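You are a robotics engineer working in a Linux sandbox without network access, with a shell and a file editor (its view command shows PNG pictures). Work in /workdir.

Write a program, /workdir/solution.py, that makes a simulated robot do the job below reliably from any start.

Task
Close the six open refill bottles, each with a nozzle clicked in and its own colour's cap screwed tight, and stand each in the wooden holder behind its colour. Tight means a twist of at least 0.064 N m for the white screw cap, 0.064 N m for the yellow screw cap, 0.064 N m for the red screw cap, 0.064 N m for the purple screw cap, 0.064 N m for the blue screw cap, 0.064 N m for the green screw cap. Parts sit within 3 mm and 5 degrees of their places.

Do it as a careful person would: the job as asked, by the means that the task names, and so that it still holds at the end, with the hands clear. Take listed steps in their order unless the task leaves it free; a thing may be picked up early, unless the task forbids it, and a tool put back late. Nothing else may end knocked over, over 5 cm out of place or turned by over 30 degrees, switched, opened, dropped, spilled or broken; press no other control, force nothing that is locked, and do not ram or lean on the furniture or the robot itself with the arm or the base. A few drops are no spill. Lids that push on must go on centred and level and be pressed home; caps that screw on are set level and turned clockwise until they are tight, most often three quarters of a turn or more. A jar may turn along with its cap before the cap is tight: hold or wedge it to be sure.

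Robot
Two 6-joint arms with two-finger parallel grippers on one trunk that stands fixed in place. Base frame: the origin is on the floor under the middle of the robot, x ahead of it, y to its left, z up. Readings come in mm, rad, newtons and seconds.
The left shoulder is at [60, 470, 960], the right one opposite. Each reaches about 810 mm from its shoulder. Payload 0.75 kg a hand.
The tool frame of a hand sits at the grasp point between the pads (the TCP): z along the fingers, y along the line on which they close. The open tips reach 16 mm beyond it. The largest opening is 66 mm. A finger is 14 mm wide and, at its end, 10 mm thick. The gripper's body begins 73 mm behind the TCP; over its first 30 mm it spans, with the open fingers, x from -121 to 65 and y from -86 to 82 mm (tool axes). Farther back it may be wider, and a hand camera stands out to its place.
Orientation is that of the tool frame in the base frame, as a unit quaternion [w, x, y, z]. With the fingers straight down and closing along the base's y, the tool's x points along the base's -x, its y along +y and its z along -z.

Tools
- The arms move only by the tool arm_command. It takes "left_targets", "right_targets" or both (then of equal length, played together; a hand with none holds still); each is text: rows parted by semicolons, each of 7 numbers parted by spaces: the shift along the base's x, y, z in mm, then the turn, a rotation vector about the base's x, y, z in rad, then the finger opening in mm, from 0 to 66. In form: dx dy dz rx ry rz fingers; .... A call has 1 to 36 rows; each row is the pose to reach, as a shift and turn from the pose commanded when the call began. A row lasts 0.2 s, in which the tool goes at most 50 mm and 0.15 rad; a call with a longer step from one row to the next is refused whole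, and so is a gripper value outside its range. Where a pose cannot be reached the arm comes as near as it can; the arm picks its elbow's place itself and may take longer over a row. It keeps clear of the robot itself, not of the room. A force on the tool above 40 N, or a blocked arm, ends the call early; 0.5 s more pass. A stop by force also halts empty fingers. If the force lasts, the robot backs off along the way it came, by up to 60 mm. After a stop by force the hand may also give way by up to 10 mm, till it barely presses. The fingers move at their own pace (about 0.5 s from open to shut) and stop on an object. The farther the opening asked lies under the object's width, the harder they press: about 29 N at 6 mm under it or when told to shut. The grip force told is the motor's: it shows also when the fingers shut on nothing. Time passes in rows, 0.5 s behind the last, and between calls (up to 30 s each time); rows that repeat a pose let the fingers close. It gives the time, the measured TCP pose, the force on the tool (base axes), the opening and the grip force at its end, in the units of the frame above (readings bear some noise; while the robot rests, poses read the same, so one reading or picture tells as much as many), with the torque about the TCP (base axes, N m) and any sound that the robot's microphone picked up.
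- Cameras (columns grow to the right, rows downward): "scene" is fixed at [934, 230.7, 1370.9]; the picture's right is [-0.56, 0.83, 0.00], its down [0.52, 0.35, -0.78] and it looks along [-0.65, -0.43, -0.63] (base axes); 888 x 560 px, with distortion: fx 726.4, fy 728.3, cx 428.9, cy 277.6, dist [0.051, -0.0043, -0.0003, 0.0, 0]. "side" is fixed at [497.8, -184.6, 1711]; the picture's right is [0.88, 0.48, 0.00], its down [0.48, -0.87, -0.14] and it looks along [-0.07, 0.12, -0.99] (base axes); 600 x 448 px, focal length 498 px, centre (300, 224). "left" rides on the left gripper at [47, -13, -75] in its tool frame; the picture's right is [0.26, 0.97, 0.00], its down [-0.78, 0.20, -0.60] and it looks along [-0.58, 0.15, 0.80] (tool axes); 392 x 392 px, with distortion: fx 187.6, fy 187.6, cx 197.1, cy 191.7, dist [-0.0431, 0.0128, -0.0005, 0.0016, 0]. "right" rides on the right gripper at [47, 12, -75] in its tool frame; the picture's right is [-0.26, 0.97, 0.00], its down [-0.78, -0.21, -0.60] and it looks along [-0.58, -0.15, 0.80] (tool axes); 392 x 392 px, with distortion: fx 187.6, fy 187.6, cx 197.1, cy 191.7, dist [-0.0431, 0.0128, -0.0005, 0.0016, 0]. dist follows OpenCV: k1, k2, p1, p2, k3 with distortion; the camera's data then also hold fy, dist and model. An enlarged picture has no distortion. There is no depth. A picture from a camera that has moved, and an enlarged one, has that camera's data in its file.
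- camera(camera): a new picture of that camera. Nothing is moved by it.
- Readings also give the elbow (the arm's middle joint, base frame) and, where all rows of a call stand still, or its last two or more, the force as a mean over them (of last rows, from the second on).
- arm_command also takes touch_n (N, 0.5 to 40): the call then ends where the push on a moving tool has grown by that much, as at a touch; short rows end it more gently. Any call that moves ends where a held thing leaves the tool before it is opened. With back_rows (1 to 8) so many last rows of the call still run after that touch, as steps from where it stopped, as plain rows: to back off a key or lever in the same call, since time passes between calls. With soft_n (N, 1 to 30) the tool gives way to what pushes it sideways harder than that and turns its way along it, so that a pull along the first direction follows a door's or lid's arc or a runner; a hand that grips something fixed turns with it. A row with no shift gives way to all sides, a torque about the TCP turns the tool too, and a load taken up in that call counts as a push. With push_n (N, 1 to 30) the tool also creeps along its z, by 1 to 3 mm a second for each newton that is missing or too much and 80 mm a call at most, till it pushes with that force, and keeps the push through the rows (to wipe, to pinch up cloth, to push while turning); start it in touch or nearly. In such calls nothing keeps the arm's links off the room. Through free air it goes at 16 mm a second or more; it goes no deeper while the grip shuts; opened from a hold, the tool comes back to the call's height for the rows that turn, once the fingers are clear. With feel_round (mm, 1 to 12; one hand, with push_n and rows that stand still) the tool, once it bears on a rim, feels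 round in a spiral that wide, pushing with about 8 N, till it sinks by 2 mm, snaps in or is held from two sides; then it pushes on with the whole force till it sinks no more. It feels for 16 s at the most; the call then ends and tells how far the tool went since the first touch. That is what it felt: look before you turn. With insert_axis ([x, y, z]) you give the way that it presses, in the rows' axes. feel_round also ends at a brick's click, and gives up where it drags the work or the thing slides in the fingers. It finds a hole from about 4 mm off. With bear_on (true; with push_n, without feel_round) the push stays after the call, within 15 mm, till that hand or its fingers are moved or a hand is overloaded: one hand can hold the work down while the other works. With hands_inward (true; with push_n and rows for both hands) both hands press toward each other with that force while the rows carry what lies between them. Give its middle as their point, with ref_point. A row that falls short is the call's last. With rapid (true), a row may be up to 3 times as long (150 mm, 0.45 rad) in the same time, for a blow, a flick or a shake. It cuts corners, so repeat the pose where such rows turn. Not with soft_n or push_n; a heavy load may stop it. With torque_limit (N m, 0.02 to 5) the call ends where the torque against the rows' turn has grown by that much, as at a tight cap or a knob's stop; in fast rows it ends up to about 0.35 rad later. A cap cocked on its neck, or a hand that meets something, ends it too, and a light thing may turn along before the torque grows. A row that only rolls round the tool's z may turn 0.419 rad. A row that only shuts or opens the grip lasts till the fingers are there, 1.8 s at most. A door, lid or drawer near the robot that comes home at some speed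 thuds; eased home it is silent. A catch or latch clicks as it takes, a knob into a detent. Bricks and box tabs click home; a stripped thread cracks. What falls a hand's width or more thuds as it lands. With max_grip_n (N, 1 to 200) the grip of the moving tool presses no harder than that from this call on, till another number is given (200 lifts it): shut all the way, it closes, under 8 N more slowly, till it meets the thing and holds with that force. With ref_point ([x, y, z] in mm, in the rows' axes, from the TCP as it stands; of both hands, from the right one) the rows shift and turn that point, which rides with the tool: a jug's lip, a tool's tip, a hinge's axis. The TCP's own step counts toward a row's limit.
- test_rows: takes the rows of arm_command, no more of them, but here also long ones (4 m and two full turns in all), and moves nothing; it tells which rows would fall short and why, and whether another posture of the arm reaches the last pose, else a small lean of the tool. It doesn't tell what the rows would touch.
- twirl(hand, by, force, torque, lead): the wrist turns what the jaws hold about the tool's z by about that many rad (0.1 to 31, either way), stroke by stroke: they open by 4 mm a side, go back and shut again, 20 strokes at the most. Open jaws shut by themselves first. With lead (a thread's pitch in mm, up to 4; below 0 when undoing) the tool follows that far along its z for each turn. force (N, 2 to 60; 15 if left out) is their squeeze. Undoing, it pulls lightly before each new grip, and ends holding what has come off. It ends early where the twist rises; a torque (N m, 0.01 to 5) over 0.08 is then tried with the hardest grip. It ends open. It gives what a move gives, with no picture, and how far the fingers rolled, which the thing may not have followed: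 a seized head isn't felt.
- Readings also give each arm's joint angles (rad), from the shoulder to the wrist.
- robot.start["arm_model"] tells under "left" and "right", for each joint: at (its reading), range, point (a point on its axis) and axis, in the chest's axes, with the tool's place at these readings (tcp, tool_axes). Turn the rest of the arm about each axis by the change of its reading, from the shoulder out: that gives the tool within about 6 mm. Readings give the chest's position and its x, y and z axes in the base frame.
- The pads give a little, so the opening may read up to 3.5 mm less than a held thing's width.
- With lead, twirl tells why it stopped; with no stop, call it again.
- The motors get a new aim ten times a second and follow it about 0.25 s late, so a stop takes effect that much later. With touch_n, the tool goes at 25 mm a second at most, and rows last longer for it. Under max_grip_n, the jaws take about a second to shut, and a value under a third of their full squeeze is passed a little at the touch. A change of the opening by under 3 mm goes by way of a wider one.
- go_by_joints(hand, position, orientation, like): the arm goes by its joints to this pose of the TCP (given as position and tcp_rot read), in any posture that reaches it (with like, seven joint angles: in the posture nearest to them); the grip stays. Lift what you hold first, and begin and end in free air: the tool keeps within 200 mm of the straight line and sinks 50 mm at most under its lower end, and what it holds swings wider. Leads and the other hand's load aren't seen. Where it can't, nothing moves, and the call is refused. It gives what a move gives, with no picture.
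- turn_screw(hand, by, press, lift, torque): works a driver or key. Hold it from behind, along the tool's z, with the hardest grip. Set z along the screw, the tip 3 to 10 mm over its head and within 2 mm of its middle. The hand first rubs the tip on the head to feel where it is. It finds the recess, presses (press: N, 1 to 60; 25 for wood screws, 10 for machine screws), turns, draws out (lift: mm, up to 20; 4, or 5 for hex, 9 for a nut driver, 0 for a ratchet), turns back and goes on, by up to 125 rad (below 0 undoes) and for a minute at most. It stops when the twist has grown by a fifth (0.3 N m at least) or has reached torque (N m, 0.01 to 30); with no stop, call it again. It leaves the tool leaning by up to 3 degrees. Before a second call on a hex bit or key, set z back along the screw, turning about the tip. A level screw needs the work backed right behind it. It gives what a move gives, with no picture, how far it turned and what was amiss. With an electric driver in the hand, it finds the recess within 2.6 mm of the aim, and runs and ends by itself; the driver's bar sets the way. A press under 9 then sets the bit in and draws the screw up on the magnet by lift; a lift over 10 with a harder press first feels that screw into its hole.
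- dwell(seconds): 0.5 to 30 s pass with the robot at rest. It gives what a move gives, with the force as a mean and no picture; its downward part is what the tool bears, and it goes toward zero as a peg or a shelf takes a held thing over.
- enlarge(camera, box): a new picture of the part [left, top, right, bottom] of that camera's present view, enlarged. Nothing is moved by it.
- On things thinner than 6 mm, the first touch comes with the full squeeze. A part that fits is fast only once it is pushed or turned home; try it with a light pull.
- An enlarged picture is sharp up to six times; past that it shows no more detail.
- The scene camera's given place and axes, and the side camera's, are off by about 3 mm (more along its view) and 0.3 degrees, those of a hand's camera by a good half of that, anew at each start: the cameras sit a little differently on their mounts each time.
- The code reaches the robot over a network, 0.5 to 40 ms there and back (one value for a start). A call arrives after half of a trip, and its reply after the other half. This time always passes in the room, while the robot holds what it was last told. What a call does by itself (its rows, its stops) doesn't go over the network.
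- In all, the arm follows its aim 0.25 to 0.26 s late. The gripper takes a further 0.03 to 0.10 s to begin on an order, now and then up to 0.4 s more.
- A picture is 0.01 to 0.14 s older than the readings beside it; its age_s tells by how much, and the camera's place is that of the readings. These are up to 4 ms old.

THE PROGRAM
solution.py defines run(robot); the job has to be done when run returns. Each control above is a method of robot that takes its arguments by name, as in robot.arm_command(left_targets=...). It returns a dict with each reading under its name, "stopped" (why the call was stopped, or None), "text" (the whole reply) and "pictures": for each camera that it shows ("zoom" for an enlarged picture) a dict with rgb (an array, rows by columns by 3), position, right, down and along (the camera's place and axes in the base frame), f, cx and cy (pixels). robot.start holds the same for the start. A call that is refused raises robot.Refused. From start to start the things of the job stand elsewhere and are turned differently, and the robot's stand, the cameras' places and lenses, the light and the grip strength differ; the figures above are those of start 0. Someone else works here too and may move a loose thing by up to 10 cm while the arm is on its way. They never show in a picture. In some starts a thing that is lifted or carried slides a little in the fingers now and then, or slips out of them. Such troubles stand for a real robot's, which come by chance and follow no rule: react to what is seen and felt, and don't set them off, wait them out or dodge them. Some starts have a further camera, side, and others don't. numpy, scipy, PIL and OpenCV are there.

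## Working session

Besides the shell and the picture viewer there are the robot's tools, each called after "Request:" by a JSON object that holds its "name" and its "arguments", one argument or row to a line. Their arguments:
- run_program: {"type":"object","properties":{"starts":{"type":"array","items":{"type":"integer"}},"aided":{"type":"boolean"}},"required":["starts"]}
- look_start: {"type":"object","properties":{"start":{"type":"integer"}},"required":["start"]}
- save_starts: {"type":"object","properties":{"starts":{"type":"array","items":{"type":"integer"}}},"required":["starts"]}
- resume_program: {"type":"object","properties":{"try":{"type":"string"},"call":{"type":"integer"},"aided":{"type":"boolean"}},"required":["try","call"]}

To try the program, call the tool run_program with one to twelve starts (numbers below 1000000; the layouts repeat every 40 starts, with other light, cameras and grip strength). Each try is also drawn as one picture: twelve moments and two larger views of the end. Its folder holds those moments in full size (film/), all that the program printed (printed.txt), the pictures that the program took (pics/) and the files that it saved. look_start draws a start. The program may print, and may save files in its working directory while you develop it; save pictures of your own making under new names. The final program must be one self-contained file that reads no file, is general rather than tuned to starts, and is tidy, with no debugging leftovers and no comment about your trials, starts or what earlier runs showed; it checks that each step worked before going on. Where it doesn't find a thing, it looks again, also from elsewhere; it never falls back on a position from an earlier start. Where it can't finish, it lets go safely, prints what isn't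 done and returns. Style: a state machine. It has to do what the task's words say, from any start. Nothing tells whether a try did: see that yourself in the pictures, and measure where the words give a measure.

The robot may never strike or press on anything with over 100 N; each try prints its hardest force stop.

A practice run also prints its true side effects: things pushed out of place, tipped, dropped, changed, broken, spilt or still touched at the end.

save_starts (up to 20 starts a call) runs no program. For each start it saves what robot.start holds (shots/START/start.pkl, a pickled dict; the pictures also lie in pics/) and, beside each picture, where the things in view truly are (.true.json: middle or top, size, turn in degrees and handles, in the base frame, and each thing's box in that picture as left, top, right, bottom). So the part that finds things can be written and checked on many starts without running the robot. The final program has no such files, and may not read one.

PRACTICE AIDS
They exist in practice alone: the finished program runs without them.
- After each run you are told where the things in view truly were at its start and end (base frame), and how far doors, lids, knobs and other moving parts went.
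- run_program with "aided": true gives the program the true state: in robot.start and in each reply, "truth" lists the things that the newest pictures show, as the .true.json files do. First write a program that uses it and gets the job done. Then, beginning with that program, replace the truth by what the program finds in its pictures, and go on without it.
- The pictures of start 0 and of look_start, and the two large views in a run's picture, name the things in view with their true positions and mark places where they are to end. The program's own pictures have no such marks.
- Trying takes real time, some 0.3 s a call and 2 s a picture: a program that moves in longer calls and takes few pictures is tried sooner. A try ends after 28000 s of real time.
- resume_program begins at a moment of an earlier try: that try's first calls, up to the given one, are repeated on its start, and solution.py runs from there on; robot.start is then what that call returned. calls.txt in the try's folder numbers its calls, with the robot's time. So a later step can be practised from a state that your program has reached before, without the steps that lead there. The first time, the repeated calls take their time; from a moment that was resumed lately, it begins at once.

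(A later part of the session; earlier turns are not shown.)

```bash
cd /workdir; cat src/p2_shapes.py; cat dev/hz.py; cat dev/build.py
```

```text
# ---------------------------------------------------------------------------
# The shapes of the job's things. Each stands on its origin, z up.
# ---------------------------------------------------------------------------

class Lathe:
    """A solid of revolution: (radius, height) pairs from foot to top.

    Rings are further edges seen from above; slant is how far its top dips when it lies.
    """

    def __init__(self, profile, rings=(), slant=0.0):
        self.profile = np.array(profile, float)
        self.rings, self.slant = rings, slant
        self.radius, self.top = self.profile.max(0)
        self.middle = Z * (self.profile[0, 1] + self.top) / 2
        self.extent = np.hypot(self.radius, self.top - self.middle[2])
        self.heights = np.maximum.accumulate(self.profile[:, 1]) + np.arange(len(profile)) * 1e-6

    def radius_at(self, height):
        return np.interp(height, self.heights, self.profile[:, 0], 0, 0)

    def lowest(self, pose):
        """The height of its lowest point at a pose."""
        axis = pose[1][:, 2]
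        return pose[0][2] + (self.profile @ [-norm(axis[:2]), axis[2]]).min()

    def lying(self, heading):
        """The pose in which it lies on the table, with its middle over the origin."""
        axes = turn(Z * heading) @ turn(Y * (np.pi / 2 + self.slant))
        pose = -axes @ self.middle, axes
        return shifted(pose, Z * (TABLE - self.lowest(pose)))

    def hides(self, points, eye, margin=-0.25):
        """Which of the points does the solid, grown by margin, hide from the eye?"""
        rays = unit(eye - points)
        nearest = ((self.middle - points) * rays).sum(1)
        steps = (nearest[:, None] + np.linspace(-1, 1, 48) * self.extent).clip(min=0.8)
        probes = points[:, None] + rays[:, None] * steps[..., None]
        height = probes[..., 2]
        within = np.hypot(probes[..., 0], probes[..., 1]) < self.radius_at(height) + margin
        return (within & (height > self.heights[0] + 0.25) & (height < self.top - 0.25)).any(1)

    def outline(self, eye, step):
        """Points, tangents and outward normals of the edges that the eye sees."""
        profile, away, bearing = self.profile, norm(eye[:2]) + 1e-6, np.arctan2(eye[1], eye[0])
        runs = np.diff(profile, axis=0)
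        along = unit(runs)
        normals = np.c_[along[:, 1], -along[:, 0]]
        rows = []

        def add(at, angles, tangent, normal):
            rows.append(np.column_stack(np.broadcast_arrays(at[0], at[1], angles, *tangent, *normal)))

        def circle(radius):
            count = max(8, int(2 * np.pi * radius / step))
            return (np.arange(count) + 0.5) * 2 * np.pi / count

        for i, (radius, height) in enumerate(profile[:-1]):
            if normals[i, 0] > 1e-3:
                cosine = (radius - normals[i, 1] * (eye[2] - height) / normals[i, 0]) / away
                if abs(cosine) < 1:
                    count = max(1, round(norm(runs[i]) / step))
                    at = profile[i] + np.outer((np.arange(count) + 0.5) / count, runs[i])
                    for sign in (-1, 1):
                        add(at.T, sign * np.arccos(cosine), (*along[i], 0), normals[i])
            if i and along[i - 1] @ normals[i] > 0:
                angles = circle(radius)
                facing = [n[0] * (away * np.cos(angles) - radius) + n[1] * (eye[2] - height) > 0
                          for n in normals[i - 1:i + 1]]
                add(profile[i], angles[facing[0] != facing[1]], (0, 0, 1), normals[i - 1] + normals[i])
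        for ring in self.rings:
            if eye[2] > ring[1]:
                add(ring, circle(ring[0]), (0, 0, 1), (-1, 0))
        radius, height, angle, out, up, around, normal_out, normal_up = np.concatenate(rows).T
        radial = np.c_[np.cos(angle + bearing), np.sin(angle + bearing), 0 * angle]
        points = radial * radius[:, None] + np.outer(height, Z)
        tangents = radial * out[:, None] + np.outer(up, Z) + np.cross(Z, radial) * around[:, None]
        normals = radial * normal_out[:, None] + np.outer(normal_up, Z)
        seen = ~self.hides(points, eye)
        return points[seen], tangents[seen], normals[seen]

    def balls(self):
        """Centres and radii of balls that fill the solid, for clearance checks."""
        heights = np.arange(self.heights[0] + 2, self.top, 3.0)
        radii = np.minimum(self.radius_at(heights), self.top - heights + 1)
        return np.outer(heights, Z), radii


class Rack:
    """The holder: x points from its labels to its holes, y along it."""
    half = np.array([27.0, 138.0, 0.0])
    top = 24.0
    floor = 6.0
    holes = np.c_[np.full(6, 6.0), (np.arange(6) - 2.5) * 45, np.full(6, 24.0)]
    hole_radius = 16.2
    labels = holes - X * 25.1
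    label_half = np.array([5.6, 15.0, 0.0])
    middle = Z * 12
    extent = 142.0
    block = Block(corners((-27, 27), (-138, 138), (0, 24)))

    def hides(self, points, eye, margin=-0.25):
        """Which of the points does it hide from the eye? What stands in a hole shows through its mouth."""
        exits = points + (eye - points) * ((self.top - points[:, 2:]) / (eye[2] - points[:, 2:])).clip(0, 1)
        inside = [norm((at[:, None] - self.holes)[..., :2]) < self.hole_radius - 1 for at in (points, exits)]
        return self.block.hides(points, eye, margin) & ~(inside[0] & inside[1]).any(1)

    def outline(self, eye, step):
        """Points, tangents and normals of the rims of the top, the labels and the holes."""
        rows = []
        for centre, half in [(Z * self.top, self.half)] + [(at, self.label_half) for at in self.labels]:
            for normal, tangent in ((X, Y), (-X, Y), (Y, X), (-Y, X)):
                length = half @ tangent - 1.5
                for run in np.linspace(-length, length, max(2, int(length / step))):
                    rows.append([centre + normal * half + tangent * run, tangent, normal])
        for angle in np.linspace(0, 2 * np.pi, max(12, int(80 / step)), endpoint=False):
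            radial = np.array([np.cos(angle), np.sin(angle), 0])
            rows += [[hole + radial * self.hole_radius, np.cross(Z, radial), -radial] for hole in self.holes]
        return np.array(rows).transpose(1, 0, 2)

    def balls(self):
        centres = corners(np.linspace(-23, 23, 7), np.linspace(-134, 134, 35), (20,))
        return centres, np.full(len(centres), 4.5)


BODY = [[0, 0], [12, 0], [13.4, 0.7], [14, 2], [14, 49.3], [13.4, 52.5], [11, 54.9], [8, 55.9], [7.45, 56.5]]
NECK = [[7.45, 70]]
PLUG = [[0, 0], [4.4, 0], [5.5, 2.5], [5.5, 7.9]]
SPOUT = [[7.3, 7.9], [7.3, 9.4], [6.0, 9.5], [6.0, 18.2], [2.45, 22.5], [1.3, 30.8], [0, 30.8]]
SHELL = [[12.3, 0], [13.3, 1.2], [13.2, 5], [12.7, 5.5], [12.3, 22], [11.2, 24.5], [6.9, 30],
         [6.2, 36], [4.9, 39], [0, 40.3]]
MOUTH = 70.0
NOZZLE_SEAT = MOUTH - PLUG[-1][1]
CAP_REST, CAP_SEAT, PITCH = 62.0, 56.0, 3.0
TRAY_TOP = 13.3
NOZZLE_FOOT = TABLE + TRAY_TOP - PLUG[-1][1]


def raised(profile, height):
    return [[radius, z + height] for radius, z in profile]


BOTTLE = Lathe(BODY + NECK + [[0, MOUTH]], rings=[(5.6, MOUTH), BODY[-1]])
NOZZLE = Lathe(PLUG + SPOUT, slant=0.14)
RACKED_NOZZLE = Lathe([[0, PLUG[-1][1]]] + SPOUT)
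CAP = Lathe([[0, 0]] + SHELL, slant=0.05)
PLUGGED_BOTTLE = Lathe(BODY + NECK + raised(SPOUT[1:], NOZZLE_SEAT), rings=[BODY[-1]])
CLOSED_BOTTLE = Lathe(BODY[:-1] + raised(SHELL, CAP_SEAT))
HOLDER = Rack()


"""development harness: logs, checkpoints, replay"""
import sys,pickle,time,json,os,gzip,glob,traceback,copyreg
sys.path.insert(0,'/workdir/dev')
import sol
from sol import *
sol.Grip.__new__.__defaults__=(2.0,)
np.set_printoptions(precision=2,suppress=True,linewidth=220)
class Rec:
    def __init__(s,robot):
        s._r=robot; s.start=robot.start; s.Refused=robot.Refused; s.n=0; s.last=robot.start; s.f=open('log.pk','wb'); s.truth={}; s.note(robot.start)
    def note(s,r):
        if 'truth' in r: s.tr=r['truth']
    def __getattr__(s,n):
        f=getattr(s._r,n)
        def g(**kw):
            s.n+=1
            try: r=f(**kw)
            except s.Refused as e:
                pickle.dump((s.n,n,kw,str(e)),s.f); s.f.flush(); T('REFUSED',e); raise
            q=dict(r)
            if 'pictures' in q: q['pictures']={k:{a:b for a,b in p.items() if a!='rgb'} for k,p in q['pictures'].items()}
            pickle.dump((s.n,n,kw,q),s.f); s.f.flush(); s.note(r)
            if 'clock' in r:
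                s.last=r; x=extra(r)
                if x or r.get('stopped'): T('   !',s.n,r.get('stopped'),x)
            return r
        return g
def extra(r): return [l for l in r['text'].split('\n') if l.strip() and not l.startswith(('left_','right_','clock','chest')) and 'allow' not in l and not l.startswith('truth')][:3]
def calls(run):
    out={}
    with open(rundir(run)+'/log.pk','rb') as f:
        while True:
            try: c=pickle.load(f)
            except Exception: return out
            out[c[0]]=c
def rundir(run): return glob.glob('/workdir/runs/%03d_start%s'%(int(str(run).split('_')[0]),(str(run).split('_')+['*'])[1]))[0]
_FILES={}
def picfile(run,n):
    if run not in _FILES:
        fs=sorted((f for f in glob.glob(rundir(run)+'/pics/*.png') if int(os.path.basename(f).split('_')[0])),key=lambda f:int(os.path.basename(f).split('_')[0]))
        ns=[k for k,c in calls(run).items() if c[1] in('camera','enlarge') and not isinstance(c[3],str)]
        _FILES[run]=dict(zip(ns[::-1],fs[::-1]))
    return _FILES[run][n]
def picture(run,c):
    r=dict(c[3]); r['pictures']={k:dict(p,rgb=cv2.imread(picfile(run,c[0]))[...,::-1].copy()) for k,p in r['pictures'].items()}
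    return r
class Done(BaseException): pass
class Replay:
    class Refused(Exception): pass
    def __init__(s,run,stop=1e9): s.run=run; s.c=calls(run); s.n=0; s.stop=stop; s.last={'clock':0}; s.tr=[]
    def __getattr__(s,n):
        def g(**kw):
            if n=='dwell' and s.c.get(s.n+1,[0,0])[1]!='dwell':
                return next(s.c[k][3] for k in range(s.n,0,-1) if 'left_position' in s.c[k][3])
            s.n+=1
            if s.n>s.stop or s.n not in s.c: raise Done()
            c=s.c[s.n]
            if c[1]!=n: print('DIVERGED at',s.n,n,'logged',c[1]); raise Done()
            if isinstance(c[3],str): raise s.Refused(c[3])
            r=picture(s.run,c) if c[3].get('pictures') else c[3]
            if 'truth' in r: s.tr=r['truth']
            if 'clock' in r: s.last=r
            return r
        return g
def _bare(d): v=View.__new__(View); v.__dict__.update(d); return v
class _P(pickle.Pickler):
    def persistent_id(s,o):
        if isinstance(o,(Rec,Replay)): return 'robot'
        if isinstance(o,(Lathe,Rack,Fitting)):
            for k,v in vars(sol).items():
                if v is o: return k
    def reducer_override(s,o):
        if isinstance(o,View): return _bare,({k:v for k,v in vars(o).items() if k not in('rgb','smooth','layers')},)
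        return NotImplemented
class _U(pickle.Unpickler):
    def persistent_load(s,i): return s.robot if i=='robot' else getattr(sol,i)
def save(job,robot):
    os.makedirs('ck',exist_ok=True); p='ck/%04d.gz'%robot.n
    if not os.path.exists(p):
        with gzip.open(p,'wb',1) as f: _P(f).dump(job)
def load(run,n,robot):
    u=_U(gzip.open(rundir(run)+'/ck/%04d.gz'%n)); u.robot=robot; robot.n=n; job=u.load()
    for t in [*job.world.things,*job.world.caps.values()]:
        for k in ('shaky','clicked'): vars(t).setdefault(k,False)
    vars(job.planner).setdefault('gap',2.5)
    if 'tray' not in vars(job.world): job.world.tray=job.planner.tray
    vars(job).setdefault('votes',0)
    if 'casts' not in vars(job.world):
        job.world.casts={}
        for k,v in job.world.lenses.items():
            fs=glob.glob(rundir(run)+'/pics/000_%s.png'%k); job.world.casts[k]=[colour_cast(cv2.imread(fs[0])[...,::-1])]; v.cast=job.world.casts[k][0]
    for a in job.world.arms.values(): vars(a).setdefault('reached',a.joints); vars(a).setdefault('fresh',True)
    return job
def cks(run): return sorted(int(os.path.basename(p)[:4]) for p in glob.glob(rundir(run)+'/ck/*.gz'))
OUT=[None]
def T(*a):
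    if OUT[0]: print(*a,file=OUT[0],flush=True)
def tag(t): return (t.colour[0]+t.kind[0].upper()) if t.kind in('bottle','cap') else t.kind[0].upper()
def true_of(robot,t):
    """true centre minus believed centre, true tilt, true yaw"""
    c=[x for x in getattr(robot,'tr',[]) if t.kind in x['name'].split()[-1] and (t.kind in('nozzle','holder') or x['name'].startswith(t.colour))]
    if not c: return None
    mid=place(t.pose(),Z*{'bottle':35,'cap':20.1,'nozzle':15.3,'holder':12}[t.kind])
    x=min(c,key=lambda x:norm(np.array(x['centre'])-mid)); return np.array(x['centre'])-mid,x['tilt'],x['yaw']
def err(robot,t):
    e=true_of(robot,t) if 'tr' in vars(robot) else None
    return '' if e is None or (t.kind=='nozzle' and norm(e[0])>25) else '%s:[%.1f %.1f %.1f]t%d/%.0f'%(tag(t),*e[0],e[1],np.degrees(t.lean()))
HOOK=[None]
def wrap(cls,name,before=None,after=None):
    f=getattr(cls,name)
    def g(s,*a,**k):
        if before: before(s,*a,**k)
        r=f(s,*a,**k)
        if after: after(s,r,*a,**k)
        return r
    g.__name__=name; setattr(cls,name,g)
def _obs(W,fits,view,things=None):
    cam=[k for k,c in W.cameras.items() if c is view.camera][0]
    T('    pic',W.robot.n,cam,'f%.0f'%view.focal[0],' '.join('%s%d%s'%(tag(t.thing),round(f*100),'' if t.share>.6 else '~') for t,f in fits.items()))
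    if HOOK[0]: HOOK[0](W,view,fits)
wrap(World,'observe',after=_obs)
wrap(Hands,'peer',after=lambda s,r,arm,things,*a:T('   peer',*[err(s.world.robot,t) for t in things],*(['local',t.local()[0],np.degrees(t.local()[1][:2,2])] if (t:=things[0]).parent else [])))
def _bear(s,r,arm,thing,point,sink,force=None,roll=0,**k): T('   bear',s.world.robot.n,'F',force,'off',thing.pose()[0]-point,'lean %.1f'%np.degrees(thing.lean()),'f',arm.force,'mz',arm.moment[2],'w',arm.width,'q5 %.2f'%arm.joints[5])
wrap(Hands,'bear',after=_bear)
def _settle(s,r,pose,tol,**k): g=gap(s.pose(),pose); T('   settle',s.robot.n,g[:3],np.degrees(g[3:]),'fz',s.force[2])
wrap(Arm,'settle',after=_settle)
wrap(Arm,'grip',after=lambda s,r,o,**k:T('   grip',s.robot.n,o,'w',s.width,s.squeeze))
wrap(Hands,'sink',after=lambda s,r,arm,thing,goal,mark,off:T('   sink',s.world.robot.n,mark,r,thing.pose()[0]-goal.origin(),'f',arm.force))
def _stroke(s,r,b,c):
    R=s.world.robot; a,k=(true_of(R,t) if 'tr' in vars(R) else None for t in(b,c))
    T('  stroke',r,'h %.2f'%c.local()[0][2],'rel yaw',(k[2]-a[2])%360 if a and k else None,'mz',np.array(MZ)); MZ.clear()
MZ=[]
wrap(Hands,'bear',after=lambda s,r,arm,thing,point,sink,force=None,roll=0:MZ.append(arm.moment[2]) if roll else None)
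wrap(Hands,'stroke',after=_stroke)
def _take(s,thing,st,*a): T('  take',thing,st.arm.side,'at',thing.pose()[0].round(),'tilt %.0f'%np.degrees(np.arccos(min(1,-st.pose[1][2,2]))),'q',st.arm.solve(st.pose),'cost %.1f'%st.cost)
wrap(Hands,'take',before=_take)
wrap(Hands,'put',before=lambda s,thing,goal:T('  put',thing,'to',goal.carrier,goal.origin().round()))
def report(job):
    R=job.robot; T('  world',' '.join((err(R,t) or tag(t))+('' if t.seen else '?')+'w%d'%len(t.witnesses) for t in job.world.things))
    for a in job.world.arms.values(): T('  arm',a.side,a.belief.mean[a.errors][:6]*1000,a.belief.mean[a.errors][6:9],'mount',a.belief.mean[a.camera.part][:3])
def drive(job,robot,until=None,ck=True):
    t0=time.time(); real=sol.__dict__.get('print',print)
    def both(*a): T('PRINT',*a); (print(robot.n,*a) if ck else None)
    sol.print=both
    try:
        while job.state:
            name=job.state.__name__
            if ck: save(job,robot)
            if until and until(job): break
            if name!='choose': T('== %d %s %s t=%.0f real=%.0f cpu=%.0f'%(robot.n,name,job.step,robot.last['clock'],time.time()-t0,time.process_time()))
            job.advance()
            if name in('survey','search'): report(job)
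    except Done: pass
    except Exception: T(traceback.format_exc()); raise
    T('END',robot.n,'real=%.0f cpu=%.0f'%(time.time()-t0,time.process_time()))
def make(resume=None,until=None,prep=None,blind=False):
    def run(robot):
        robot=Rec(robot); OUT[0]=open('trace.txt','w')
        if blind and not resume and int(robot.start['left_position'][0])%2:
            robot.start=dict(robot.start,pictures={k:v for k,v in robot.start['pictures'].items() if k!='side'})
        T('CAMS',list(robot.start.get('pictures',())))
        job=load(*resume,robot) if resume else Job(robot)
        if resume: job.state=getattr(job,job.state.__name__)
        if prep: prep(job)
        drive(job,robot,until)
    return run
def draw(W,view,s=2,fits=None):
    im=cv2.resize(view.rgb[...,::-1],None,fx=s,fy=s,interpolation=cv2.INTER_CUBIC)
    for t in (fits or {t:None for t in W.traces(view,W.placed())}):
        for u in t.pixels(): cv2.circle(im,tuple(np.round(((u+0.5)*s-0.5)*8).astype(int).tolist()),6,(255,0,255),-1,cv2.LINE_AA,3)
        if fits: cv2.putText(im,'%s%.0f'%(tag(t.thing),fits[t]*100),tuple((t.pixels().mean(0)*s).astype(int).tolist()),0,0.45,(0,255,255),1)
    cv2.putText(im,str(W.robot.n),(4,16),0,0.6,(0,0,255),2)
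    return im
def tile(ims,cols,out,scale=1):
    h=max(i.shape[0] for i in ims);w=max(i.shape[1] for i in ims);rows=(len(ims)+cols-1)//cols
    S=np.zeros((rows*h,cols*w,3),np.uint8)
    for k,i in enumerate(ims): S[k//cols*h:k//cols*h+i.shape[0],k%cols*w:k%cols*w+i.shape[1]]=i
    if scale!=1: S=cv2.resize(S,None,fx=scale,fy=scale,interpolation=cv2.INTER_AREA)
    cv2.imwrite(out,S,[cv2.IMWRITE_JPEG_QUALITY,90])
def replay(run,pics,verbose=False,height=560,cols=3):
    """draws the fits in the given pictures, replaying from the checkpoint before each"""
    ims=[]; OUT[0]=sys.stdout if verbose else None
    def hook(W,view,fits):
        if W.robot.n in want: shots[W.robot.n]=draw(W,view,height/view.size[1],fits)
    HOOK[0]=hook; groups={}; shots={}
    for p in pics: groups.setdefault(max(c for c in cks(run) if c<p),[]).append(p)
    for c,want in groups.items():
        R=Replay(run,max(want)); job=load(run,c,R); drive(job,R,ck=False)
    ims=[shots[k][:,max(0,(shots[k].shape[1]-height)//2):][:,:height] if len(shots)>2 else shots[k] for k in sorted(shots)]
    if ims: tile(ims,min(cols,len(ims)),'/workdir/view/a.jpg')
    return job
if __name__=='__main__':
    replay(sys.argv[1],[int(a) for a in sys.argv[2:] if a.isdigit()],'-v' in sys.argv,900 if '-b' in sys.argv else 520)
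import glob
s=''.join(open(f).read() for f in sorted(glob.glob('/workdir/src/p*.py')))
open('/workdir/dev/sol.py','w').write(s.rstrip('\n')+'\n')
```

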